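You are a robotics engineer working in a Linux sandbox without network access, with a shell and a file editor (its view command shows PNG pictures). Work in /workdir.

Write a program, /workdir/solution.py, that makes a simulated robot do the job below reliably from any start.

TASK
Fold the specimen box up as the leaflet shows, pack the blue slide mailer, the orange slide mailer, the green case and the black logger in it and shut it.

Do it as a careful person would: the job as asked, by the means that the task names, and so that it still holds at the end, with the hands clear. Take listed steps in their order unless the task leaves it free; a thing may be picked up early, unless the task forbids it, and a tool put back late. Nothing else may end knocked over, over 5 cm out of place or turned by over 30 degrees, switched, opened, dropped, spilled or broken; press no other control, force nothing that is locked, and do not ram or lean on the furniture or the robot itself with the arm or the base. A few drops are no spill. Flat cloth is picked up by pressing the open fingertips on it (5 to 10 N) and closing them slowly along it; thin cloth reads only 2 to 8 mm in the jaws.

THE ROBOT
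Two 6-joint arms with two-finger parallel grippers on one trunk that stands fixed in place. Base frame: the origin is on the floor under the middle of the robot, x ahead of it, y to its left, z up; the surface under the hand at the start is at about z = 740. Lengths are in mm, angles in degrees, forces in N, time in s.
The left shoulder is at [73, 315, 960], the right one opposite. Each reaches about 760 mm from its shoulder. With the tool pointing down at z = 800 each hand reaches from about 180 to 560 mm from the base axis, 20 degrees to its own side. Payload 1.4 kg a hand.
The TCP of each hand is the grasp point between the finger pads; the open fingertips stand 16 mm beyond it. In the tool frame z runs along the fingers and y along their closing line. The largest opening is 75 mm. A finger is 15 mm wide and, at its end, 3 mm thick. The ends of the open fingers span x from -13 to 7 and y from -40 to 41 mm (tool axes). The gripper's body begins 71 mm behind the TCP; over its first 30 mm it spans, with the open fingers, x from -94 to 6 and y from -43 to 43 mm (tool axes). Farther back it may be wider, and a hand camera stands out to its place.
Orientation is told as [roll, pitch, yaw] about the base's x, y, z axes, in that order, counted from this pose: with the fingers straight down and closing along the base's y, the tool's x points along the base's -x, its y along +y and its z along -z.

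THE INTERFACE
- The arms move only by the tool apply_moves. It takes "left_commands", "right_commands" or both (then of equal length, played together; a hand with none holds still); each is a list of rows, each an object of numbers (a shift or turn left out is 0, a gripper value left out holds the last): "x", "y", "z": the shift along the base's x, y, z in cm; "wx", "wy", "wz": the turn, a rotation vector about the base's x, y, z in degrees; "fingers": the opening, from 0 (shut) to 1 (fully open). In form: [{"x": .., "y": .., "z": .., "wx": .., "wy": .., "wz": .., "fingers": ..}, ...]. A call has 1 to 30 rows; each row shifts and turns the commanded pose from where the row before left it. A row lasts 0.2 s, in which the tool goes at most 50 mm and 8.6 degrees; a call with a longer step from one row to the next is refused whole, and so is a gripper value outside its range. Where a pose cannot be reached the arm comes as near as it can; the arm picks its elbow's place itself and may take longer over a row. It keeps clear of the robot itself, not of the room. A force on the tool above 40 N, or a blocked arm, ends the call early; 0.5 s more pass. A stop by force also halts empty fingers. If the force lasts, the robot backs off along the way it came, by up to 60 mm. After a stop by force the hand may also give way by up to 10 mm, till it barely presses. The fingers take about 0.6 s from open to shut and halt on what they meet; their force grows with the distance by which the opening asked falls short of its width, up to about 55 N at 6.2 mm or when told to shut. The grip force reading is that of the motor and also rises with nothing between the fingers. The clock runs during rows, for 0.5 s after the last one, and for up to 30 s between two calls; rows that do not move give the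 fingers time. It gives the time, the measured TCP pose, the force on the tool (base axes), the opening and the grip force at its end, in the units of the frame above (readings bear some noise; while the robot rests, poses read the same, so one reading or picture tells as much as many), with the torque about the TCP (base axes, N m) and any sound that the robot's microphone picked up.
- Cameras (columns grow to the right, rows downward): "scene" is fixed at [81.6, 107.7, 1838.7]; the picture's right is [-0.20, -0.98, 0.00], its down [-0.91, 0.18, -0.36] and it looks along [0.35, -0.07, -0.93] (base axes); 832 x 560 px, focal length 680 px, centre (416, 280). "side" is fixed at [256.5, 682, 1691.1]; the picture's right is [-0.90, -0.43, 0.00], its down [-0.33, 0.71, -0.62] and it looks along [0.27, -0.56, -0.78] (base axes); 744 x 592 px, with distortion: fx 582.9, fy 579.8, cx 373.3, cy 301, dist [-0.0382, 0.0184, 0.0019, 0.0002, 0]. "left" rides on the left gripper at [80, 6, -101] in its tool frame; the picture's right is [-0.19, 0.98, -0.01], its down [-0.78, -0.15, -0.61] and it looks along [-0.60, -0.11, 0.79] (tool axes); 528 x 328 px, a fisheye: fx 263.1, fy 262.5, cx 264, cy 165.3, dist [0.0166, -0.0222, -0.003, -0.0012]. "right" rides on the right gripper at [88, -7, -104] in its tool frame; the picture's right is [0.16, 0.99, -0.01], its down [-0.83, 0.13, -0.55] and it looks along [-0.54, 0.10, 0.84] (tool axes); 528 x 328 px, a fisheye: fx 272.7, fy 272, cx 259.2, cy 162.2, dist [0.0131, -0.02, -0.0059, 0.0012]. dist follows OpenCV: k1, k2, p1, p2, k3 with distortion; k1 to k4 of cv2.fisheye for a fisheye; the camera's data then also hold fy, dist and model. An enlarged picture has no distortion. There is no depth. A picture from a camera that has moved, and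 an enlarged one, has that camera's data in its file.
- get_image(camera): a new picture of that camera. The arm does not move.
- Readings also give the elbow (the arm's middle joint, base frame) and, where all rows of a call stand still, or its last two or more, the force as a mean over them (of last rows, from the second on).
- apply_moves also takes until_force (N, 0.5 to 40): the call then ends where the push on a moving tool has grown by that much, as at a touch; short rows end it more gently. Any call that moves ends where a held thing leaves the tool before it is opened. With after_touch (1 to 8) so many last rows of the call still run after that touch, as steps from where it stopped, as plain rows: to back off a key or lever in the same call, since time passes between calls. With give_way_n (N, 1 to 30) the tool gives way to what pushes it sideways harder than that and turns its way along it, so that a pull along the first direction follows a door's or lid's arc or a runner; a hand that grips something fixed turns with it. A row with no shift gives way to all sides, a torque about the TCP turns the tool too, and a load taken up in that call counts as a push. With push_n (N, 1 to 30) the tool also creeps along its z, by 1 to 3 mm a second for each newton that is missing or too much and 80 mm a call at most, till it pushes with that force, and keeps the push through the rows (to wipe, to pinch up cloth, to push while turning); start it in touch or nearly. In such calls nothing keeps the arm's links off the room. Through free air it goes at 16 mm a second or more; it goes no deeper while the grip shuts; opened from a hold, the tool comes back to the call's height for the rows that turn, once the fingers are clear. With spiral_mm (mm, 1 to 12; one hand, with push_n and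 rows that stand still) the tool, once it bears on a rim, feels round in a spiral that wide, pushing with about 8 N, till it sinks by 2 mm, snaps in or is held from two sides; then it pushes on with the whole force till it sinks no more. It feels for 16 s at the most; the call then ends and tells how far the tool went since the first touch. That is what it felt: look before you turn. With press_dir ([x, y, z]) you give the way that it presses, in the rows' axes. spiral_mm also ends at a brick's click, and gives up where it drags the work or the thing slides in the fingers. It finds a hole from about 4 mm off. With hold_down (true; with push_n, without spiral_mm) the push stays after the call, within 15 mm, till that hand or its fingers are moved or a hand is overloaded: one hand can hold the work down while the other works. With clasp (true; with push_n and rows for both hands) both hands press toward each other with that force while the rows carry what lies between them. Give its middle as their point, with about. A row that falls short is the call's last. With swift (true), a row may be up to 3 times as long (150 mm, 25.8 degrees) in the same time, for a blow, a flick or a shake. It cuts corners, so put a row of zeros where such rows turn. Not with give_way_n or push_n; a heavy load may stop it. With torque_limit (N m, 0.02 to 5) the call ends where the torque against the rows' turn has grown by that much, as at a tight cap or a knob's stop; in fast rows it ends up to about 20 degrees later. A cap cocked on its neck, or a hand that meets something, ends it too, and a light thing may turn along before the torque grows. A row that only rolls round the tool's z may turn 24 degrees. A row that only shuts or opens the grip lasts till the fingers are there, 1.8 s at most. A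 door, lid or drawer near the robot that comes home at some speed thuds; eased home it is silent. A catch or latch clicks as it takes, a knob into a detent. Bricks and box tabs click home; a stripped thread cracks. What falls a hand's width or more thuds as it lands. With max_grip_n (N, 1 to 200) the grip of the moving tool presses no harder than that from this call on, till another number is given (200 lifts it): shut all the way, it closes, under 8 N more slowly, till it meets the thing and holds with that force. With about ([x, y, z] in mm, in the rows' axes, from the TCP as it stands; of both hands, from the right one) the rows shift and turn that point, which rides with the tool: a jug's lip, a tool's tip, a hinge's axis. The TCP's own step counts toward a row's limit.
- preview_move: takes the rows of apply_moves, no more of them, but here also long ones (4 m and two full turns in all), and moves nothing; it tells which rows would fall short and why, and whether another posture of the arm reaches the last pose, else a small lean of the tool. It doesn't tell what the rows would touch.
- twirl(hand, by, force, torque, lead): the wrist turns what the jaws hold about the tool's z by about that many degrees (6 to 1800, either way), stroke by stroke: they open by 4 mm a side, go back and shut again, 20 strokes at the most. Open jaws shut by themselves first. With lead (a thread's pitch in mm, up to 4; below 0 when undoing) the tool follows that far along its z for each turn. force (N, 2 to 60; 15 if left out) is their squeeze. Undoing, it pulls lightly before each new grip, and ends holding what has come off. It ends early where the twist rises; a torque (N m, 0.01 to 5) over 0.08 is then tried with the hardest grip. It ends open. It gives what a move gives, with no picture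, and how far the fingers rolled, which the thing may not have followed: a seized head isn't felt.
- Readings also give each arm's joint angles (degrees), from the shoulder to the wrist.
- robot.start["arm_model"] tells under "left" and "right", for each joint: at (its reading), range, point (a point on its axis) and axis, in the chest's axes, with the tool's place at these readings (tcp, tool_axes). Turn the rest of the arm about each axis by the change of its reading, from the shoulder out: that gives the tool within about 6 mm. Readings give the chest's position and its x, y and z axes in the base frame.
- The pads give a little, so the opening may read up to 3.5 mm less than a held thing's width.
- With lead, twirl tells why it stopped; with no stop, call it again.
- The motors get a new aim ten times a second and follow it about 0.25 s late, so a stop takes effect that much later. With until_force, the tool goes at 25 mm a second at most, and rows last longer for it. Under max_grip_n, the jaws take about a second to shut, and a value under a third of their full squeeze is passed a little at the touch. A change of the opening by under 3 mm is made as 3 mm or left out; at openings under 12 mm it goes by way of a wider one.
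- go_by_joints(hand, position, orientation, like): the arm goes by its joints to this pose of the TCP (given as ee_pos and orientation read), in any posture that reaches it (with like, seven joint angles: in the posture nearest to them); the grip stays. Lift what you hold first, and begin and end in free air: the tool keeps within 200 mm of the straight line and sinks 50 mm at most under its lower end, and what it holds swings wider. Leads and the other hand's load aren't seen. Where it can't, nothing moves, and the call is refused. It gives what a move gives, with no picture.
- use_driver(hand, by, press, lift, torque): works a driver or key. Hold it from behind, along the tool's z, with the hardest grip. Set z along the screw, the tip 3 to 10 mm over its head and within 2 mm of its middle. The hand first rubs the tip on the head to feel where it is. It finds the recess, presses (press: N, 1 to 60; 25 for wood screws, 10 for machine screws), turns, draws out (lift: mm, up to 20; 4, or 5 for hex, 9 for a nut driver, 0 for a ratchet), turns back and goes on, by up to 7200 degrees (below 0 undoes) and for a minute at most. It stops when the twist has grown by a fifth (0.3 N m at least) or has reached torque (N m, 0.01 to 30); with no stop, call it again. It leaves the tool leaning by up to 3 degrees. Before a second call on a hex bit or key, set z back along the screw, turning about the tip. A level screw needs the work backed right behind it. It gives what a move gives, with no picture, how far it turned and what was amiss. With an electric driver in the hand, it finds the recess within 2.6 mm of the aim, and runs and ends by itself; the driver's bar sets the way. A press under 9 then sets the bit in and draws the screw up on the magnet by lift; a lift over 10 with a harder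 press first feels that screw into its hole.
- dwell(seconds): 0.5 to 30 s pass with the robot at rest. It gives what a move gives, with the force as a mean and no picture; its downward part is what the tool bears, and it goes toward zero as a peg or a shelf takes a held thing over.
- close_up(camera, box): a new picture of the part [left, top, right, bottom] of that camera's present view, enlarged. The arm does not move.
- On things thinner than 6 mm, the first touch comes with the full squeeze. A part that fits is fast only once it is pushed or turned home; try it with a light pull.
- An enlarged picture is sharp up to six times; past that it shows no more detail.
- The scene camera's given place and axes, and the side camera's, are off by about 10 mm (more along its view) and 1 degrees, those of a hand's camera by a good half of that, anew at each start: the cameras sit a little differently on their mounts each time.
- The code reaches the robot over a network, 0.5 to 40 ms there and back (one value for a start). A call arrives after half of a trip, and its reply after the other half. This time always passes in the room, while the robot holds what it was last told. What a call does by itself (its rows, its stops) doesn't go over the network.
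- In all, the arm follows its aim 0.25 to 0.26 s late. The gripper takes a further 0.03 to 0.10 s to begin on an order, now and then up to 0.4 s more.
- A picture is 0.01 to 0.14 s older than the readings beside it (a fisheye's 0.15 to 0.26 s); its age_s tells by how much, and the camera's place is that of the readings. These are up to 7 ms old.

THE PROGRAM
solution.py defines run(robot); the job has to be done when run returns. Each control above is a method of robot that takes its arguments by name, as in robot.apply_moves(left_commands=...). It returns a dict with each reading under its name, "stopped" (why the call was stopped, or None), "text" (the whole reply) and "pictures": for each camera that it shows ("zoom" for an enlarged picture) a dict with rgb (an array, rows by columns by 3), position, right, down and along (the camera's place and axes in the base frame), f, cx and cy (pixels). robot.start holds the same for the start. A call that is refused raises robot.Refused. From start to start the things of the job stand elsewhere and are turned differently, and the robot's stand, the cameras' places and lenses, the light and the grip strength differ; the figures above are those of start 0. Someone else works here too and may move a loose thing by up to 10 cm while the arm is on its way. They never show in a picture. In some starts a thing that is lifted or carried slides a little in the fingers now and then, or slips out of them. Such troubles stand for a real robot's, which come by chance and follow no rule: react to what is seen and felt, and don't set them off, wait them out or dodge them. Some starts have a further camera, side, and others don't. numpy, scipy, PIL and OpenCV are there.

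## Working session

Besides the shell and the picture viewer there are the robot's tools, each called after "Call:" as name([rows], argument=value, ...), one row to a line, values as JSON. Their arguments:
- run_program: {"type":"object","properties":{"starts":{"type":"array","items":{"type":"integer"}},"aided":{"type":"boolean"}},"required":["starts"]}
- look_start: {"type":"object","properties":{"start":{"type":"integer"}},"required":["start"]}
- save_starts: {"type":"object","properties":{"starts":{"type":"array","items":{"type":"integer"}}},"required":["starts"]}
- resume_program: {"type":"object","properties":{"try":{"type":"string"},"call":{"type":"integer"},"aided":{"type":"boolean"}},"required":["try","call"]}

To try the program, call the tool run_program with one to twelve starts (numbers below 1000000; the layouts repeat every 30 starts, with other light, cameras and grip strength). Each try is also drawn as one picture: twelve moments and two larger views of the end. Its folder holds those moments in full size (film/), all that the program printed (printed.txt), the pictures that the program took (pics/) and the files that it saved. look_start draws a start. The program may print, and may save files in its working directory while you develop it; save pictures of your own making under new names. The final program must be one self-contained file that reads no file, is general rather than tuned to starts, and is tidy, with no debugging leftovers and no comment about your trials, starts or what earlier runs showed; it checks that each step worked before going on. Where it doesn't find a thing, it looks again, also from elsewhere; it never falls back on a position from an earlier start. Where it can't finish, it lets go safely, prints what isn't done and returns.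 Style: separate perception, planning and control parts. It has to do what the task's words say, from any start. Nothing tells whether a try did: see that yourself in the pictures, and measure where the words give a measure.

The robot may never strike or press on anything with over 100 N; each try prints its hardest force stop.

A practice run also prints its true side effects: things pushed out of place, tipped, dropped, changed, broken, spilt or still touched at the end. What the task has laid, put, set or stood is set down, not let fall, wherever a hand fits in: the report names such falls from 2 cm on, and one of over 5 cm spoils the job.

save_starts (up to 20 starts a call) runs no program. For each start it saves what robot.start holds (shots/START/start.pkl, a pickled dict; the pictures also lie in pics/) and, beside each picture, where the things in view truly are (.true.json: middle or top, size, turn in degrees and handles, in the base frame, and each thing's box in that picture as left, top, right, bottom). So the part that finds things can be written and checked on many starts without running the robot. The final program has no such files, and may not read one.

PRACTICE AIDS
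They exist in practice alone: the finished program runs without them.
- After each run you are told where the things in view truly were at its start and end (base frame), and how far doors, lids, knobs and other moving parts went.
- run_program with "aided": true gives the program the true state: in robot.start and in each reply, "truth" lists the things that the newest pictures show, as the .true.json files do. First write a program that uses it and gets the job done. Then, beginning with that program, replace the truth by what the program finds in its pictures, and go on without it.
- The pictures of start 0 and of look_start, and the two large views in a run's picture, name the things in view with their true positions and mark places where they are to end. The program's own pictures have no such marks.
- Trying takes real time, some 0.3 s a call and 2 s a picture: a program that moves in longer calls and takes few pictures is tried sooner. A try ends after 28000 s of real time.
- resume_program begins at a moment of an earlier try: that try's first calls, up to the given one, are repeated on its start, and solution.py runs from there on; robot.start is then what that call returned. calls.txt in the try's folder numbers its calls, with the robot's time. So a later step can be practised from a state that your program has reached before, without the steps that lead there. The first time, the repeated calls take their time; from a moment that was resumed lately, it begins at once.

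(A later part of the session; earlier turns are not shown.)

```bash
cd /workdir; cat solution.py; ls; ls dev runs
```

```text
import sys,time; sys.path.insert(0,'/workdir/dev')
from rig import *
from coll import gap,bodygap
def run(robot):
    g=Cal(robot); B=g.B; t0=time.time()
    L=lambda u,z,F=None: B([u,50,z],35,-60,F=F)
    z=tilted(0,[0,0,0],42,55)[1][:,2]; y=-np.cross(z,[0,1,0]); y*=np.sign(y[2]); y=-y
    off=(0,37.5,17)
    Rr=lambda u,w,F=None: g.Z([u,-30,w],42,55,y,off,F)
    g.go(left=[L(10,80),L(10,10)],right=[Rr(-165,80)],fl=0,fr=1,hold=1)
    g.go(left=[L(10,-3)]);g.go(left=[L(10,2,[0,0,-8])],hold=1); g.tell('press',['left']); g.angles()
    g.go(left=[L(-10,2,[-3,0,-8])],mm=10,hold=2); g.tell('drag',['left']); g.angles()
    g.sync()
    g.go(left=[L(10,2,[0,0,-16])],hold=1); g.tell('hold',['left']); g.angles()
    g.go(right=[Rr(-156,30),Rr(-156,-15),Rr(-134,-15)],hold=1); g.tell('under',['right'],off); g.snap([-100,0,0],110)
    def arc(a,r=34): t=np.radians(a); return Rr(-91.5-r*np.cos(t),r*np.sin(t),[2*np.sin(t),0,2*np.cos(t)])
    prev=0
    for top in (20,40,70,100,130):
        for a in range(prev,top+1,10):
            g.go(right=[arc(a)],mm=8); g.tell(f'a{a}',['right'],off); g.angles()
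        if top>=100: g.snap([-100,0,0],110)
        prev=max(top-60,0)
        g.go(right=[arc(a,42) for a in range(top,prev-21,-10)],mm=12,hold=1); g.tell('back',['right'],off); g.angles()
    g.go(right=[Rr(-165,80)]); g.snap([-100,0,0],110)
    for k in range(3): g.call('dwell',seconds=10); g.angles()
    print(time.time()-t0)
if __name__=='__main__':
    g=Cal.__new__(Cal); g.tb=g.tb+[-20,2,0]
    z=tilted(0,[0,0,0],42,55)[1][:,2]; y=-np.cross(z,[0,1,0]); y*=np.sign(y[2]); y=-y
    for u,w in ((-165,80),(-156,-15),(-70,30)):
        P=g.Z([u,-30,w],42,55,y,(0,37.5,17))[:2]; print(ik('right',*P),bodygap('right',P,75),gap(g.B([10,50,0],35,-60)[:2],P,0,75))
dev
pics
runs
shots
solution.py
start0
dev:
__pycache__
cal0.py
coll.py
fit0.py
fitcoll.py
grip.py
kin.py
m
mont.py
o
rect.py
rig.py
util.py

runs:
003_start0
004_start0
005_start0
006_start0
007_start0
008_start0
009_start0
010_start0
011_start0
012_start0
013_start0
014_start0
```

```bash
cd /workdir; cat dev/rig.py; cat dev/kin.py; cat dev/coll.py
```

```text
import numpy as np, pickle
from kin import *
np.set_printoptions(precision=1,suppress=True,linewidth=200)
HANDS=('left','right')
def interp(a,b,mm,deg):
    (p0,R0_),(p1,R1)=a,b
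    w=rotvec(R1@R0_.T); n=max(1,int(np.ceil(max(np.linalg.norm(p1-p0)/mm,np.linalg.norm(w)/deg)-1e-6)))
    return [(p0+(p1-p0)*k/n,rot(w*k/n)@R0_) for k in range(1,n+1)]
class Rig:
    def __init__(s,robot,cmd=None):
        import sys; sys.stdout=open('out.txt','w',buffering=1); s.robot=robot; s.r=robot.start; s.cmd=cmd or {h:s.pose(h) for h in HANDS}; s.log=[]; s.n=0
    def pose(s,h): return np.array(s.r[h+'_ee_pos']),from_rpy(s.r[h+'_orientation'])
    def say(s,tag='',hands=HANDS):
        for h in hands:
            p,R=s.pose(h)
            print(f"[{s.n}] {tag} {h[0]} p{p} e{p-s.cmd[h][0]} er{rotvec(R@s.cmd[h][1].T)} F{np.array(s.r[h+'_contact_force'])} g{s.r[h+'_grip_width']}",s.r['stopped'] or '')
    def call(s,name,**kw):
        r=getattr(s.robot,name)(**kw); s.n+=1
        if 'left_ee_pos' in r: s.r=r
        if 'truth' in r: s.truth=r['truth']
        return r
    def play(s,left=None,right=None,mm=30,deg=7,hold=0,fl=None,fr=None,**kw):
        """left/right: list of waypoints (p,R); both resampled together"""
        W={h:w for h,w in (('left',left),('right',right)) if w is not None}; F={'left':fl,'right':fr}
        rows={h:[] for h in W}; cur={h:s.cmd[h] for h in W}
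        for k in range(max(len(w) for w in W.values())):
            tg={h:(np.asarray(w[k][0],float),w[k][1]) if k<len(w) else cur[h] for h,w in W.items()}
            n=max(len(interp(cur[h],tg[h],mm,deg)) for h in W)
            for h in W:
                d=(tg[h][0]-cur[h][0])/n/10; w=rotvec(tg[h][1]@cur[h][1].T)/n
                rows[h]+=[dict(x=d[0],y=d[1],z=d[2],wx=w[0],wy=w[1],wz=w[2]) for _ in range(n)]
                cur[h]=tg[h]
        for h in W:
            rows[h]+=[{} for _ in range(hold)]
            if F[h] is not None:
                if not rows[h]: rows[h]=[{}]
                for r in rows[h]: r['fingers']=F[h]
            rows[h]=[{k:float(v) for k,v in r.items()} for r in rows[h]]
        N=len(next(iter(rows.values())))
        for i in range(0,N,30):
            r=s.call('apply_moves',**{h+'_commands':rows[h][i:i+30] for h in W},**kw)
            if 'out of reach' in r['text']: raise RuntimeError([l for l in r['text'].split('\n') if 'out of reach' in l])
            if r['stopped']:
                for h in W: s.cmd[h]=s.pose(h)
                return r
        s.cmd.update(cur); return r
    def shift(s,h,d,**kw):
        return s.play(**{h:[(s.cmd[h][0]+np.array(d,float),s.cmd[h][1])]},**kw)
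    def look(s,cam,box=None):
        r=s.call('get_image',camera=cam) if box is None else s.call('close_up',camera=cam,box=[int(b) for b in box])
        pic=r['pictures'][cam if box is None else 'zoom']
        s.log.append(dict(n=s.n,cam=cam,zoom=box is not None,pic=pic,r={k:v for k,v in s.r.items() if k not in('pictures','text','truth')},truth=r.get('truth')))
        return pic
    def zoom(s,cam,P,half=120):
        c=s.cams[cam] if hasattr(s,'cams') else s.robot.start['pictures'][cam]; d=np.asarray(P,float)-c['position']; z=d@c['along']
        u,v=c['f']*(d@c['right'])/z+c['cx'],c['f']*(d@c['down'])/z+c['cy']; a=half*c['f']/z
        H,Wd=c['rgb'].shape[:2]
        return s.look(cam,[max(0,u-a*1.4),max(0,v-a),min(Wd,u+a*1.4),min(H,v+a)])
    def angles(s):
        out=[]
        for t in s.truth:
            if t['name']=='specimen box': out.append(f"box{t['centre']} yaw{t['yaw']} tilt{t['tilt']}")
            elif 'now' in t and abs(t['now'])>0.6: out.append(f"{t['name'][13:]}={t['now']:.0f}")
        print('   truth:',', '.join(out))
    def save(s): pickle.dump(s.log,open('log.pkl','wb'))
def tilted(hand,tip,tilt,heading,roll=0):
    """tool pointing down, leaning so that it points along heading (deg) by tilt; returns TCP pose for given tip"""
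    a=np.radians(heading); d=np.array([np.cos(a),np.sin(a),0]); t=np.radians(tilt)
    z=np.sin(t)*d-np.cos(t)*np.array([0,0,1.]); R=frame(z,y=[-d[1],d[0],0])@rot([0,0,roll])
    return np.asarray(tip,float)-17*z,R

OFFS={'right':np.array([0.59,-0.29,0.81,-1.11,2.07,2.]),'left':np.array([1.09,-2.57,4.51,-5.41,1.02,1.15])}
class Cal(Rig):
    Rb=rot([0,0,-6.85]); tb=np.array([473,-13,741.2])
    def tocmd(s,h,P):
        F=P[2] if len(P)>2 else None; off=P[3] if len(P)>3 else (0,0,17); P=P[:2]
        q,sl=ik(h,*P)
        if F is not None: q=q+dq_force(h,q,F,off)
        if margin(h,*P)<1: raise RuntimeError(f'unreachable {h} {q} {sl}')
        return fk(h,q-OFFS[h])[:2]
    def true(s,h): return fk(h,ik(h,*s.pose(h))[0]+OFFS[h])[:2]
    def B(s,tip,tilt,heading,roll=0,off=(0,0,17),F=None):
        p,R=tilted(None,[0,0,0],tilt,heading,roll)
        return s.Rb@(np.asarray(tip,float)-R@np.array(off,float))+s.tb,s.Rb@R,None if F is None else s.Rb@np.array(F,float),off
    def go(s,left=None,right=None,**kw):
        return s.play(left=left and [s.tocmd('left',P) for P in left],right=right and [s.tocmd('right',P) for P in right],**kw)
    def tell(s,tag,hands=HANDS,off=(0,0,17)):
        for h in hands:
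            p,R=s.true(h); tip=s.Rb.T@(p+R@np.array(off,float)-s.tb)
            print(f"[{s.n}] {tag} {h[0]} tip{tip} e{s.Rb.T@(s.pose(h)[0]-s.cmd[h][0])} dq{ik(h,*s.pose(h))[0]-ik(h,*s.cmd[h])[0]} F{s.Rb.T@np.array(s.r[h+'_contact_force'])} g{s.r[h+'_grip_width']}",s.r['stopped'] or '')
    def snap(s,P=(0,0,20),half=130,cams=('side',)):
        for c in cams: s.zoom(c,s.Rb@np.array(P,float)+s.tb,half)
        s.angles()
    def sync(s):
        b=[t for t in s.truth if t['name']=='specimen box'][0]; s.tb=np.array([*b['centre'][:2],s.tb[2]])
        d={t['name'][13:]:t for t in s.truth}
        ax=[np.array(d[k]['axis'])*sg for k,sg in (('front wall',-1),('back wall',1)) if k in d]
        s.Rb=rot([0,0,b['yaw']])
    def Z(s,tip,tilt,heading,y,off=(0,0,17),F=None):
        """tool z from tilt/heading, tool y as near as possible to y (box axes)"""
        z=tilted(0,[0,0,0],tilt,heading)[1][:,2]; R=frame(z,y=y)
        return s.Rb@(np.asarray(tip,float)-R@np.array(off,float))+s.tb,s.Rb@R,None if F is None else s.Rb@np.array(F,float),off
import numpy as np
from scipy.spatial.transform import Rotation as Rot
R0=np.diag([-1.,1,-1])
SIDE={'left':1,'right':-1}
WRIST=np.array([-44.,0,-166.3])
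LO=np.array([-148,-88,2,-88,2,-118.]); HI=np.array([173,118,175,88,178,118.])
def unit(v):
    v=np.asarray(v,float); return v/np.linalg.norm(v)
def rot(v): return Rot.from_rotvec(np.radians(v)).as_matrix()
def rotvec(R): return np.degrees(Rot.from_matrix(R).as_rotvec())
def from_rpy(o): return Rot.from_euler('xyz',o,degrees=True).as_matrix()@R0
def to_rpy(R): return Rot.from_matrix(R@R0).as_euler('xyz',degrees=True)
def frame(z,x=None,y=None):
    z=unit(z)
    if x is None:
        x=unit(np.cross(y,z))
    else:
        x=np.asarray(x,float); x=unit(x-z*(x@z))
    return np.stack([x,np.cross(z,x),z],1)
def ik(hand,p,R):
    """returns q (6), slack (mm of reach left), points"""
    s=SIDE[hand]; W=p+R@WRIST; d=W-np.array([60,300*s,960.])
    az=np.arctan2(d[1],d[0]); r=np.array([np.cos(az),np.sin(az),0]); lat=np.array([-r[1],r[0],0])
    z=R[:,2]; q5=90+s*np.degrees(np.arcsin(np.clip(z@lat,-1,1)))
    a3=np.arctan2(z@r,z[2])%(2*np.pi)
    if a3>np.radians(330): a3-=2*np.pi
    a=np.hypot(d[0],d[1])-20-74*np.sin(a3); b=d[2]-74*np.cos(a3); L=np.hypot(a,b)
    c=np.clip((L*L-264**2-252.2**2)/(2*264*252.2),-1,1); e=np.arccos(c)
    a1=np.arctan2(a,b)-np.arctan2(252.2*np.sin(e),264+252.2*np.cos(e))
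    q2=np.degrees(a1); q3=np.degrees(e)+13.76; q4=np.degrees(a3)-q2-q3
    j5=-np.cos(a3)*r+np.sin(a3)*np.array([0,0,1.]); t=R.T@j5
    q6=-s*np.degrees(np.arctan2(t[1],-t[0]))
    return np.array([-s*np.degrees(az),q2,q3,q4,q5,q6]),516.2-L
def fk(hand,q):
    s=SIDE[hand]; q=np.radians(q); az=-s*q[0]; r=np.array([np.cos(az),np.sin(az),0]); lat=np.array([-r[1],r[0],0]); up=np.array([0,0,1.])
    dr=lambda a: np.sin(a)*r+np.cos(a)*up
    S=np.array([60,300*s,960.])+20*r; E=S+264*dr(q[1]); F=E+252.2*dr(q[1]+q[2]-np.radians(13.76)); a3=q[1]+q[2]+q[3]; W=F+74*dr(a3)
    b=s*(q[4]-np.pi/2); z=np.cos(b)*dr(a3)+np.sin(b)*lat; j5=dr(a3-np.pi/2)
    x0=-j5; y0=np.cross(z,x0); g=-s*q[5]
    x=np.cos(g)*x0+np.sin(g)*y0
    R=np.stack([x,np.cross(z,x),z],1)
    return W-R@WRIST,R,(S,E,F,W)
def margin(hand,p,R):
    q,sl=ik(hand,p,R)
    return min(np.min(q-LO),np.min(HI-q),sl/2)
KP=np.array([80,80,80,10,10,10.])
def jac(hand,q,off=(0,0,17)):
    f=lambda q:(lambda p,R,_:p+R@np.array(off,float))(*fk(hand,q))
    p0=f(q); return np.stack([(f(q+0.01*np.eye(6)[i])-p0)/np.radians(0.01)/1000 for i in range(6)],1)
def dq_force(hand,q,F,off=(0,0,17)): return np.degrees(jac(hand,q,off).T@np.asarray(F,float)/KP)
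from kin import *
# link, a, b, radius ; link frames: x along link, y lateral, z = x cross y
CAPS0=[(0,(0,0,0),(264,0,0),45),(1,(0,0,0),(15,0,55),50),(1,(30,0,55),(252,0,0),36),(2,(0,-15,0),(0,15,0),36),
 (2,(74,0,45),(74,0,75),36),(2,(25,0,45),(50,0,70),32),(3,(-44,0,-166),(-44,0,-95),33),
 (3,(-80,26,-76),(-8,26,-76),21),(3,(-80,-26,-76),(-8,-26,-76),21),(3,(-14,0,-115),(85,0,-113),10),(3,(95,0,-112),(96,0,-111),22),
 (4,(0,2,14),(0,12,-55),8),(4,(-10,3,5),(-50,10,-45),8),(4,(-85,10,-60),(0,15,-58),15)]
X0=np.array([[*a,*b,r] for _,a,b,r in CAPS0],float); LINK=np.array([c[0] for c in CAPS0])
def frames(h,q,w):
    p,R,(S,E,F,W)=fk(h,q); az=-SIDE[h]*np.radians(q[0]); lat=np.array([-np.sin(az),np.cos(az),0])
    out=[]
    for a,b in ((S,E),(E,F),(F,W)):
        x=unit(b-a); out.append((a,np.stack([x,lat,np.cross(x,lat)],1)))
    out.append((p,R)); out.append((p+R[:,1]*w/2,R)); out.append((p-R[:,1]*w/2,R*np.array([1,-1,1])))
    return np.array([o[0] for o in out]),np.array([o[1] for o in out])
def caps(fr,X):
    O,M=fr; f=LINK==4; L=np.r_[LINK,np.full(f.sum(),5)]; Y=np.vstack([X,X[f]])
    A=O[...,L,:]+np.einsum('...kij,kj->...ki',M[...,L,:,:],Y[:,:3]); B=O[...,L,:]+np.einsum('...kij,kj->...ki',M[...,L,:,:],Y[:,3:6])
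    return A,B,Y[:,6]
def segdist(A,B,C,D):
    d1=B-A; d2=D-C; r=A-C; a=(d1*d1).sum(-1)+1e-9; e=(d2*d2).sum(-1)+1e-9; f=(d2*r).sum(-1); c=(d1*r).sum(-1); b=(d1*d2).sum(-1)
    s=np.clip((b*f-c*e)/np.maximum(a*e-b*b,1e-9),0,1); t=np.clip((b*s+f)/e,0,1); s=np.clip((b*t-c)/a,0,1)
    return np.linalg.norm(r+d1*s[...,None]-d2*t[...,None],axis=-1)
def gapf(fl,fr,X,arg=False):
    A,B,r=caps(fl,X); C,D,r2=caps(fr,X)
    d=segdist(A[...,:,None,:],B[...,:,None,:],C[...,None,:,:],D[...,None,:,:])-r[:,None]-r2[None]
    d=d.reshape(*d.shape[:-2],-1)
    return (d.min(-1),np.divmod(d.argmin(-1),len(r))) if arg else d.min(-1)
import os
X=np.load('/workdir/dev/caps.npy') if os.path.exists('/workdir/dev/caps.npy') else X0
def gap(Pl,Pr,wl=0,wr=0,arg=False): return gapf(frames('left',ik('left',*Pl)[0],wl),frames('right',ik('right',*Pr)[0],wr),X,arg)
def bodygap(h,P,w=0):
    A,B,r=caps(frames(h,ik(h,*P[:2])[0],w),X); t=np.linspace(0,1,5)[:,None,None]; Q=(A+(B-A)*t)[:,2:]
    d=np.maximum(np.abs(Q-[40,0,853])-[122,427,42],0); return (np.linalg.norm(d,axis=-1)-r[2:]).min()
```

```bash
cd /workdir; cat dev/fit0.py; cat dev/cal0.py; cat dev/util.py; cat dev/o dev/m
```

```text
import sys; sys.path.insert(0,'/workdir/dev')
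from util import *
from kin import *
from scipy.ndimage import map_coordinates
from scipy.optimize import least_squares
HALF=np.array([(0,-188.6),(32.7,-188.6),(35,-191.6),(65.7,-191.6),(68,-188.6),(85.5,-188.6),(88.4,-133.4),(92.8,-133.4),(92.8,-87.5),(91.4,-81.5),(91.4,-78.1),(94.9,-78.1),(94.9,-137.2),(130.1,-137.2),(140.2,-117.5),(140.2,-78.1),(142.3,-78.1),(142.3,78.1),(140.2,78.1),(140.2,117.5),(130.1,137.2),(94.9,137.2),(94.9,78.1),(91.4,78.1),(91.4,133.4),(87.2,133.4),(87.2,139),(96.2,141.6),(103.2,146.3),(112,155.4),(121.3,169.7),(129.4,186.2),(129.4,262),(87.2,279.2),(87.2,286),(81,286),(70.2,328),(0,328)],float)
SLOT=np.array([(31.8,-77.2),(31.8,-72.5),(69,-72.5),(69,-77.2)],float)
def edges(half=HALF,slot=SLOT):
    E=[(half[i],half[i+1]) for i in range(len(half)-1)]+[(slot[i],slot[(i+1)%4]) for i in range(4)]
    m=np.array([-1,1.]); return E+[(b*m,a*m) for a,b in E]
def samples(step=4,half=HALF,slot=SLOT):
    P=[];N=[];I=[]
    for k,(a,b) in enumerate(edges(half,slot)):
        L=np.linalg.norm(b-a)
        if L<6: continue
        t=(b-a)/L; n=np.array([t[1],-t[0]])
        for s in np.linspace(2,L-2,max(2,int(L/step))):
            P.append([*(a+t*s),1.5]); N.append([*n,0]); I.append(k)
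    return np.array(P),np.array(N),np.array(I)
def find_edges(cam,gray,Pw,Nw,rng,Tw=None):
    """search along image normal for the bright->dark step; rng in px"""
    px=project(cam,Pw); pn=project(cam,Pw+Nw*0.5)-px
    if Tw is not None:
        t=project(cam,Pw+Tw*0.5)-px; t/=np.linalg.norm(t,axis=1,keepdims=True); n=np.stack([t[:,1],-t[:,0]],1); n*=np.sign((n*pn).sum(1))[:,None]
    else: n=pn/np.linalg.norm(pn,axis=1,keepdims=True)
    s=np.arange(-rng-2,rng+2.01,0.5); Q=px[:,None]+n[:,None]*s[None,:,None]
    H,W=gray.shape
    ok=((Pw-cam['position'])@cam['along']>10)&(px[:,0]>4)&(px[:,0]<W-5)&(px[:,1]>4)&(px[:,1]<H-5)
    v=map_coordinates(gray,[Q[...,1]-0.5*OFF,Q[...,0]-0.5*OFF],order=1,mode='nearest')
    g=v[:,:-2]-v[:,2:]; sc=s[1:-1]
    w=g*np.exp(-0.5*(sc/(rng*0.8))**2)
    k=np.clip(np.argmax(w,1),1,len(sc)-2); i=np.arange(len(k))
    a,b,c=g[i,k-1],g[i,k],g[i,k+1]; d=np.clip(0.5*(a-c)/np.minimum(a-2*b+c,-1e-6),-1,1)
    off=sc[k]+0.5*d
    ok&=b>8
    return px+n*off[:,None],n,ok,off
OFF=1
def fit(cam,R,t,rngs=(25,15,10,6,4,3),model=None):
    P,N,I=model or samples(); gray=cv2.GaussianBlur(cam['rgb'].astype(np.float32).mean(2),(0,0),0.8)
    T=np.cross(N,[0,0,1.])
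    for rng in rngs:
        q,n,ok,off=find_edges(cam,gray,P@R.T+t,N@R.T,rng,T@R.T)
        def res(x): return ((project(cam,P[ok]@(rot(x[:3])@R).T+t+x[3:])-q[ok])*n[ok]).sum(1)
        o=least_squares(res,np.zeros(6),loss='cauchy',f_scale=max(0.4,rng/8)); R=rot(o.x[:3])@R; t=t+o.x[3:]
    r=np.full(len(P),np.nan); r[ok]=o.fun
    return R,t,r,q,n
def draw(cam,R,t):
    im=cam['rgb'][...,::-1].copy(); P,N,I=samples(2); W=P@R.T+t; W=W[(W-cam['position'])@cam['along']>10]
    for p in project(cam,W): cv2.circle(im,(int(p[0]*8-4),int(p[1]*8-4)),6,(0,0,255),-1,cv2.LINE_AA,3)
    return im
if __name__=='__main__':
    np.set_printoptions(precision=1,suppress=True,linewidth=200)
    log=pickle.load(open('runs/005_start0/log.pkl','rb'))
    Rb=rot([0,0,-6.85]); tb=np.array([473,-13,741.2]); k=0
    for e in log:
        cam=e['pic']
        if e['cam'] in('scene','side') and e['n']>2: continue
        R,t,r,q,n=fit(cam,Rb,tb,rngs=(40,25,25,15,10,6,4,3) if e['zoom'] else (20,15,10,10,6,4,3,2))
        s=f"{e['n']} {e['cam']} {e['zoom']} inl {np.sum(np.abs(r)<1)} med {np.nanmedian(np.abs(r)):.2f}"
        if e['cam'] in('left','right'):
            h=e['cam']; p=np.array(e['r'][h+'_ee_pos']); dR=Rb@R.T; ptrue=dR@(p-t)+tb
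            print(s,'tcp err',ptrue-p,'rot',rotvec(dR),'q',np.array(e['r'][h+'_joint angles'])[[0,1,3,4,5,6]])
        else: print(s,t-tb,rotvec(R@Rb.T))
        cv2.imwrite(f'pics/f{k:02d}.png',draw(cam,R,t)); k+=1
from fit0 import *
np.set_printoptions(precision=2,suppress=True,linewidth=200)
log=pickle.load(open('/workdir/runs/005_start0/log.pkl','rb'))
Rb=rot([0,0,-6.85]); tb=np.array([473,-13,741.2])
for h in ('right','left'):
    D=[]
    for e in log:
        if e['cam']!=h or e['zoom']: continue
        cam=e['pic']; R,t,r,_,_=fit(cam,Rb,tb,rngs=(20,15,10,10,6,4,3,2))
        p=np.array(e['r'][h+'_ee_pos']); Rr=from_rpy(e['r'][h+'_orientation']); dR=Rb@R.T
        D.append((ik(h,p,Rr)[0],dR@(p-t)+tb,dR@Rr))
        C=np.stack([cam['right'],cam['down'],cam['along']],1)
    print('mount',Rr.T@(cam['position']-p),(Rr.T@C).T.ravel())
    def torque(q):
        p,R,(S,E,F,W)=fk(h,q); r=unit([*(S-np.array([60,300*SIDE[h],960]))[:2],0])
        G=W+R[:,2]*70; ms=[((S+E)/2,1.4),((E+F)/2,1.0),((F+W)/2,.5),(G,.9)]
        tq=lambda O,k: sum(m*9.81*((c-O)@r)/1000 for c,m in ms[k:])
        lat=np.array([-r[1],r[0],0]); 
        return np.array([0,tq(S,0),tq(E,1),tq(F,2),SIDE[h]*0.9*9.81*0.07*(-np.cross(R[:,2],[0,0,-1])@np.cross(unit(W-F),lat))*-1,0])
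    for grav in (0,1):
        def res(x,full=True):
            o=[]
            for q,pt,Rt in D:
                p,R,_=fk(h,q+x[:6]+grav*torque(q)*np.r_[0,x[12:15],0,0]); p=p+R@x[6:9]; R=R@rot(x[9:12])
                o+=[*(p-pt),*(rotvec(R@Rt.T)*3)]
            return np.r_[o,x[:6]*.1,x[6:9]*.05,x[9:12]*.5,x[12:]*.3]
        o=least_squares(res,np.zeros(15)); print(h,o.x); print(o.fun[:6*len(D)].reshape(-1,6).std(0), np.abs(o.fun[:6*len(D)].reshape(-1,6)).max(0))
import json, numpy as np, cv2, pickle
def loadpic(path):
    d=json.load(open(path.replace('.png','.json')))
    d={k:(np.array(v) if isinstance(v,list) else v) for k,v in d.items()}
    d['rgb']=cv2.imread(path)[:,:,::-1].copy()
    return d
def project(cam,P):
    P=np.asarray(P,float); d=P-cam['position']
    x=d@cam['right']; y=d@cam['down']; z=d@cam['along']
    f=cam['f']; fy=cam.get('fy',f); m=cam.get('model')
    if m=='fisheye':
        r=np.hypot(x,y); th=np.arctan2(r,z); k=cam['dist']; t2=th*th
        td=th*(1+t2*(k[0]+t2*(k[1]+t2*(k[2]+t2*k[3])))); s=td/np.maximum(r,1e-9)
        a,b=x*s,y*s
    else:
        a,b=x/z,y/z
        if m=='radial':
            k1,k2,p1,p2,k3=cam['dist']; r2=a*a+b*b; q=1+r2*(k1+r2*(k2+r2*k3))
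            a,b=a*q+2*p1*a*b+p2*(r2+2*a*a), b*q+p1*(r2+2*b*b)+2*p2*a*b
    return np.stack([f*a+cam['cx'],fy*b+cam['cy']],-1)
#!/bin/bash
cat $(ls -d /workdir/runs/${1:-}* | tail -1)/out.txt | sed 's/ dq\[[^]]*\]//' | tr '\n' '@' | sed 's/@   truth://g' | tr '@' '\n' | sed 's/  */ /g; s/\.0\b//g'
#!/bin/bash
# m run cols width n1 n2 ... : montage of pictures by number
d=$(ls -d /workdir/runs/$1_* | head -1); c=$2; w=$3; shift 3; f=""
if [ $# -eq 0 ]; then f=$(ls $d/pics/*.png | grep -v /000_); else for n in "$@"; do f="$f $(ls $d/pics/$(printf %03d $n)_*.png)"; done; fi
rm -f /workdir/pics/m.png; python3 /workdir/dev/mont.py /workdir/pics/m.png $c $w $f
```

Call:
run_program(starts=[0], aided=true)

```text
start 0: the program ran to its end; ended at 85 s after 55 calls; force stops 0; side effects: referral is still touched; picture: runs/015_start0/film.png
truly, at the start (base frame, mm): specimen box middle [473.0, -13.0, 741.0], turned -7.0 degrees; blue slide mailer middle [622.0, -324.0, 748.0], turned -24.0 degrees; specimen box inside top [473.0, -11.0, 743.0], turned -7.0 degrees; orange slide mailer middle [668.0, 454.0, 748.0], turned -146.0 degrees; green case middle [535.0, 404.0, 749.0], turned 144.0 degrees; black logger middle [449.0, 414.0, 748.0], turned -19.0 degrees; specimen box inner wall middle [453.0, -176.0, 741.0], turned to -0.0 degrees (shut 90.0, open 0.0); specimen box wall top middle [456.0, -148.0, 741.0], turned to -0.0 degrees (shut 90.0, open 0.0); specimen box left front ear middle [344.0, -105.0, 741.0], turned to -0.0 degrees (shut 90.0, open 0.0); specimen box front wall middle [460.0, -119.0, 741.0], turned to -0.0 degrees (shut 90.0, open 0.0); specimen box right front ear middle [576.0, -133.0, 741.0], turned to -0.0 degrees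 (shut 90.0, open 0.0)
truly, at the end (base frame, mm): specimen box middle [463.0, -14.0, 741.0], turned -5.0 degrees; blue slide mailer middle [622.0, -324.0, 748.0], turned -24.0 degrees; specimen box inside top [463.0, -13.0, 743.0], turned -5.0 degrees; orange slide mailer middle [668.0, 454.0, 748.0], turned -146.0 degrees; green case middle [535.0, 404.0, 749.0], turned 144.0 degrees; black logger middle [449.0, 414.0, 748.0], turned -19.0 degrees; specimen box back wall middle [471.0, 93.0, 741.0], turned to 0.0 degrees (shut 90.0, open 0.0); specimen box left side middle [346.0, -5.0, 741.0], turned to 0.0 degrees (shut 90.0, open 0.0); specimen box right back ear middle [588.0, 83.0, 742.0], turned to 0.7 degrees (shut 90.0, open 0.0); specimen box right side middle [579.0, -24.0, 741.0], turned to 0.0 degrees (shut 90.0, open 0.0); specimen box left back ear middle [355.0, 102.0, 741.0], turned to 0.0 degrees (shut 90.0, open 0.0); specimen box left front ear middle [337.0, -112.0, 741.0], turned to 0.1 degrees (shut 90.0, open 0.0); specimen box lid middle [480.0, 194.0, 741.0], turned to -0.1 degrees (shut 90.0, open 0.0); specimen box front wall middle [454.0, -121.0, 741.0], turned to 0.1 degrees (shut 90.0, open 0.0); specimen box right lid wing middle [586.0, 189.0, 741.0], turned to 0.0 degrees (shut 90.0, open 0.0); specimen box left lid wing middle [374.0, 206.0, 741.0], turned to 0.0 degrees (shut 90.0, open 0.0)
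truly, parts that move: specimen box inner wall turns from 90 (shut) to 0 (open) degrees: -0 at the start, -0 to -0 on the way, -0 at the end; specimen box wall top turns from 90 (shut) to 0 (open) degrees: -0 at the start, -0 to -0 on the way, -0 at the end; specimen box left front ear turns from 90 (shut) to 0 (open) degrees: -0 at the start, -0 to 0.1 on the way, 0.1 at the end; specimen box front wall turns from 90 (shut) to 0 (open) degrees: -0 at the start, -0 to 0.1 on the way, 0.1 at the end; specimen box right front ear turns from 90 (shut) to 0 (open) degrees: -0 at the start, -0 to -0 on the way, -0 at the end; specimen box back wall turns from 90 (shut) to 0 (open) degrees: -0 at the start, -0 to 0.6 on the way, 0 at the end; specimen box left side turns from 90 (shut) to 0 (open) degrees: 0 at the start, 0 to 13 on the way, 0 at the end; specimen box right back ear turns from 90 (shut) to 0 (open) degrees: 0 at the start, 0 to 0.7 on the way, 0.7 at the end
```

View /workdir/start0/pics/000_scene.png

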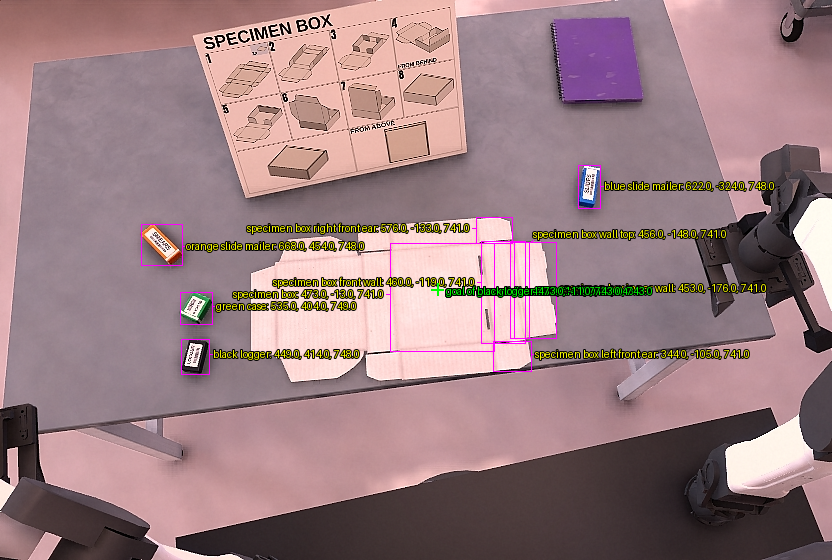

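```bash
cd /workdir; dev/o | cut -c1-220 | head -70; dev/m 015 3 550
```

```text
[3] press l tip[12.4 51.2 3.1] e[ 36.7 -16. 34.7] F[-0.3 0.2 7.3] g0 box[473, -13, 741] yaw-7 tilt0
[4] drag l tip[-6. 51.1 2.3] e[ 63.8 -17.3 38.4] F[3.7 0.2 7. ] g0 box[459, -11, 741] yaw-7 tilt0
[5] hold l tip[ 9.1 53.2 1.1] e[ 69.7 -32.5 58.1] F[ 0.3 0.1 15.7] g0 box[459, -11, 741] yaw-7 tilt0
[6] under r tip[-134.7 -29.9 -14.6] e[-0.8 0.1 0.5] F[-0.1 1.5 -2.1] g75 box[459, -11, 741] yaw-7 tilt0
[8] a0 r tip[-134.5 -30.3 -5. ] e[-14.2 -7.3 -14.2] F[-0.7 0.7 -2.8] g75 box[459, -11, 741] yaw-7 tilt0, left side=7
[9] a10 r tip[-134.4 -31.3 -0.5] e[-16.5 -8.2 -17. ] F[-1.7 -0.3 -3.6] g75 box[459, -11, 741] yaw-7 tilt0, left side=10
[10] a20 r tip[-135. -32.2 4.1] e[-20.2 -9. -19.4] F[-2.6 -0. -2.5] g75 box[460, -11, 741] yaw-7 tilt0, left side=12
[11] back r tip[-135.7 -26.8 -10.3] e[-5.8 -3.3 -1.5] F[0.4 0.2 2. ] g75 box[460, -12, 741] yaw-7 tilt0
[12] a0 r tip[-134.5 -27. -4. ] e[-14.1 -4.3 -13.4] F[-0.3 0.6 -2.1] g75 box[460, -12, 741] yaw-7 tilt0, left side=7
[13] a10 r tip[-135.5 -29.4 1.7] e[-17.4 -6.6 -15. ] F[-3.1 1.3 -1.4] g75 box[460, -12, 741] yaw-7 tilt0, left side=9
[14] a20 r tip[-136. -31. 5.2] e[-21.2 -7.7 -18.3] F[-1.7 0.6 -2.7] g75 box[460, -12, 741] yaw-6 tilt0, left side=10
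[15] a30 r tip[-134.1 -35.3 8.1] e[-23. -11.3 -21.6] F[-2.2 -0.8 -2.6] g75 box[462, -14, 742] yaw-5 tilt0, left side=12
[16] a40 r tip[-132.3 -36.7 9.8] e[-25.7 -12.1 -25.2] F[-2.1 -1. -4. ] g75 box[462, -14, 742] yaw-5 tilt1, left side=13
[17] back r tip[-128.2 -22.3 4.4] e[ 0.7 0.5 13.9] F[-7.4 -7.2 16.7] g74.8 box[462, -14, 741] yaw-5 tilt0, right back ear=1
[18] a0 r tip[-125.9 -22.9 6. ] e[-6.6 -0.9 -2.6] F[-1. 0.1 1.3] g75 box[463, -14, 741] yaw-5 tilt0, right back ear=1
[19] a10 r tip[-120.2 -22.2 13.4] e[-3.7 -0.9 -2.3] F[-0. 0.1 -1.1] g75 box[463, -14, 741] yaw-5 tilt0, right back ear=1
[20] a20 r tip[-116.6 -21.7 19.4] e[-3.6 -0.2 -2.9] F[-0.2 0.2 -1.8] g75 box[463, -14, 741] yaw-5 tilt0, right back ear=1
[21] a30 r tip[-113.2 -22.2 25.6] e[-4.4 -0.4 -2.5] F[ 0.1 0.2 -1.4] g75 box[463, -14, 741] yaw-5 tilt0, right back ear=1
[22] a40 r tip[-108.1 -22. 30.8] e[-4. 0.5 -2.4] F[-1.1 -0.5 -0.4] g75 box[463, -14, 741] yaw-5 tilt0, right back ear=1
[23] a50 r tip[-102.2 -23.4 34.3] e[-3.3 -0.1 -3. ] F[0.6 0.1 1.3] g75 box[463, -14, 741] yaw-5 tilt0, right back ear=1
[24] a60 r tip[-97.6 -24.7 36.4] e[-4.1 -0.4 -3.8] F[-0.5 -0.6 -0.2] g75 box[463, -14, 741] yaw-5 tilt0, right back ear=1
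[25] a70 r tip[-90.7 -26. 39.6] e[-2.7 -0.6 -2.3] F[-0.4 0.1 -0.5] g75 box[463, -14, 741] yaw-5 tilt0, right back ear=1
[26] back r tip[-127.9 -20.9 5.6] e[0.6 1.1 6.3] F[ 0.5 -1.4 1.9] g74.8 box[463, -14, 741] yaw-5 tilt0, right back ear=1
[27] a10 r tip[-119.6 -23.3 13.7] e[-3.3 -1.9 -1.8] F[-0.4 0.3 0.3] g75 box[463, -14, 741] yaw-5 tilt0, right back ear=1
[28] a20 r tip[-117.2 -23.2 19.5] e[-4.2 -1.5 -2.7] F[-0.6 -0.4 -1.2] g75 box[463, -14, 741] yaw-5 tilt0, right back ear=1
[29] a30 r tip[-113.9 -22.8 25.2] e[-5.1 -0.8 -2.9] F[-0.3 1. 0.7] g75 box[463, -14, 741] yaw-5 tilt0, right back ear=1
[30] a40 r tip[-107.4 -24.2 30.8] e[-3.3 -1.8 -2.4] F[ 0.9 0. -0.1] g75 box[463, -14, 741] yaw-5 tilt0, right back ear=1
[31] a50 r tip[-103.2 -24.4 34.7] e[-4.4 -1.1 -2.6] F[ 0.2 -0.1 -0.7] g75 box[463, -14, 741] yaw-5 tilt0, right back ear=1
[32] a60 r tip[-97.3 -26.2 37.7] e[-3.7 -1.8 -2.5] F[-0.1 -0.1 0.1] g75 box[463, -14, 741] yaw-5 tilt0, right back ear=1
[33] a70 r tip[-91.9 -27.3 40.4] e[-3.8 -1.8 -1.6] F[-0.5 0. -1. ] g75 box[463, -14, 741] yaw-5 tilt0, right back ear=1
[34] a80 r tip[-85.4 -27.4 43. ] e[-2.7 -0.9 0.7] F[-0.6 -0.1 -0.1] g75 box[463, -14, 741] yaw-5 tilt0, right back ear=1
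[35] a90 r tip[-79.2 -28.2 43.5] e[-1.7 -0.5 2.2] F[-0.2 -0.4 0.9] g75 box[463, -14, 741] yaw-5 tilt0, right back ear=1
[36] a100 r tip[-75.8 -29.8 41.4] e[-2.8 -0.5 2.2] F[ 0.2 -1.3 -0.6] g75 box[463, -14, 741] yaw-5 tilt0, right back ear=1 box[463, -14, 741] yaw-5 tilt0, right back ear=1
[38] back r tip[-121.8 -20.8 26.9] e[-1.5 0.4 2.4] F[ 0.2 -1. 1. ] g75 box[463, -14, 741] yaw-5 tilt0, right back ear=1
[39] a40 r tip[-107.3 -22.7 31.7] e[-3.3 -0.3 -1.5] F[ 0.1 -0.1 -0.6] g75 box[463, -14, 741] yaw-5 tilt0, right back ear=1
[40] a50 r tip[-102.3 -23.6 34.9] e[-3.4 -0.3 -2.4] F[-0.7 0.3 -0.2] g75 box[463, -14, 741] yaw-5 tilt0, right back ear=1
[41] a60 r tip[-97.2 -26. 37.6] e[-3.7 -1.7 -2.7] F[-0.3 -0.1 -1. ] g75 box[463, -14, 741] yaw-5 tilt0, right back ear=1
[42] a70 r tip[-91.6 -26.8 39.3] e[-3.6 -1.4 -2.7] F[ 0.4 0. -1. ] g75 box[463, -14, 741] yaw-5 tilt0, right back ear=1
[43] a80 r tip[-85. -27.3 42.2] e[-2.4 -0.9 -0.1] F[-0.3 -0.1 -0.2] g75 box[463, -14, 741] yaw-5 tilt0, right back ear=1
[44] a90 r tip[-80.5 -26.1 43.3] e[-3.1 1.5 2. ] F[-1.3 -0.6 1. ] g75 box[463, -14, 741] yaw-5 tilt0, right back ear=1
[45] a100 r tip[-74.8 -29.3 40.6] e[-1.9 -0.1 1.4] F[-0.7 -1.9 -0.6] g75 box[463, -14, 741] yaw-5 tilt0, right back ear=1
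[46] a110 r tip[-71. -30. 37.2] e[-2.1 0.7 1.5] F[-1.4 -0.5 0.9] g75 box[463, -14, 741] yaw-5 tilt0, right back ear=1
[47] a120 r tip[-68.2 -31.5 32.7] e[-2.7 0.6 1.5] F[-0.6 -0.2 0.3] g75 box[463, -14, 741] yaw-5 tilt0, right back ear=1
[48] a130 r tip[-65.6 -32.2 27.3] e[-2.3 1.3 1.6] F[-0.2 -1. 0.4] g75 box[463, -14, 741] yaw-5 tilt0, right back ear=1 box[463, -14, 741] yaw-5 tilt0, right back ear=1
[50] back r tip[-105.5 -24.2 43.4] e[-1.2 -0.8 0.1] F[ 0.1 0.7 -1. ] g75 box[463, -14, 741] yaw-5 tilt0, right back ear=1 box[463, -14, 741] yaw-5 tilt0, right back ear=1 box[463, -14, 741] yaw-5 tilt0, right back ear=1 
134.11630868911743
```

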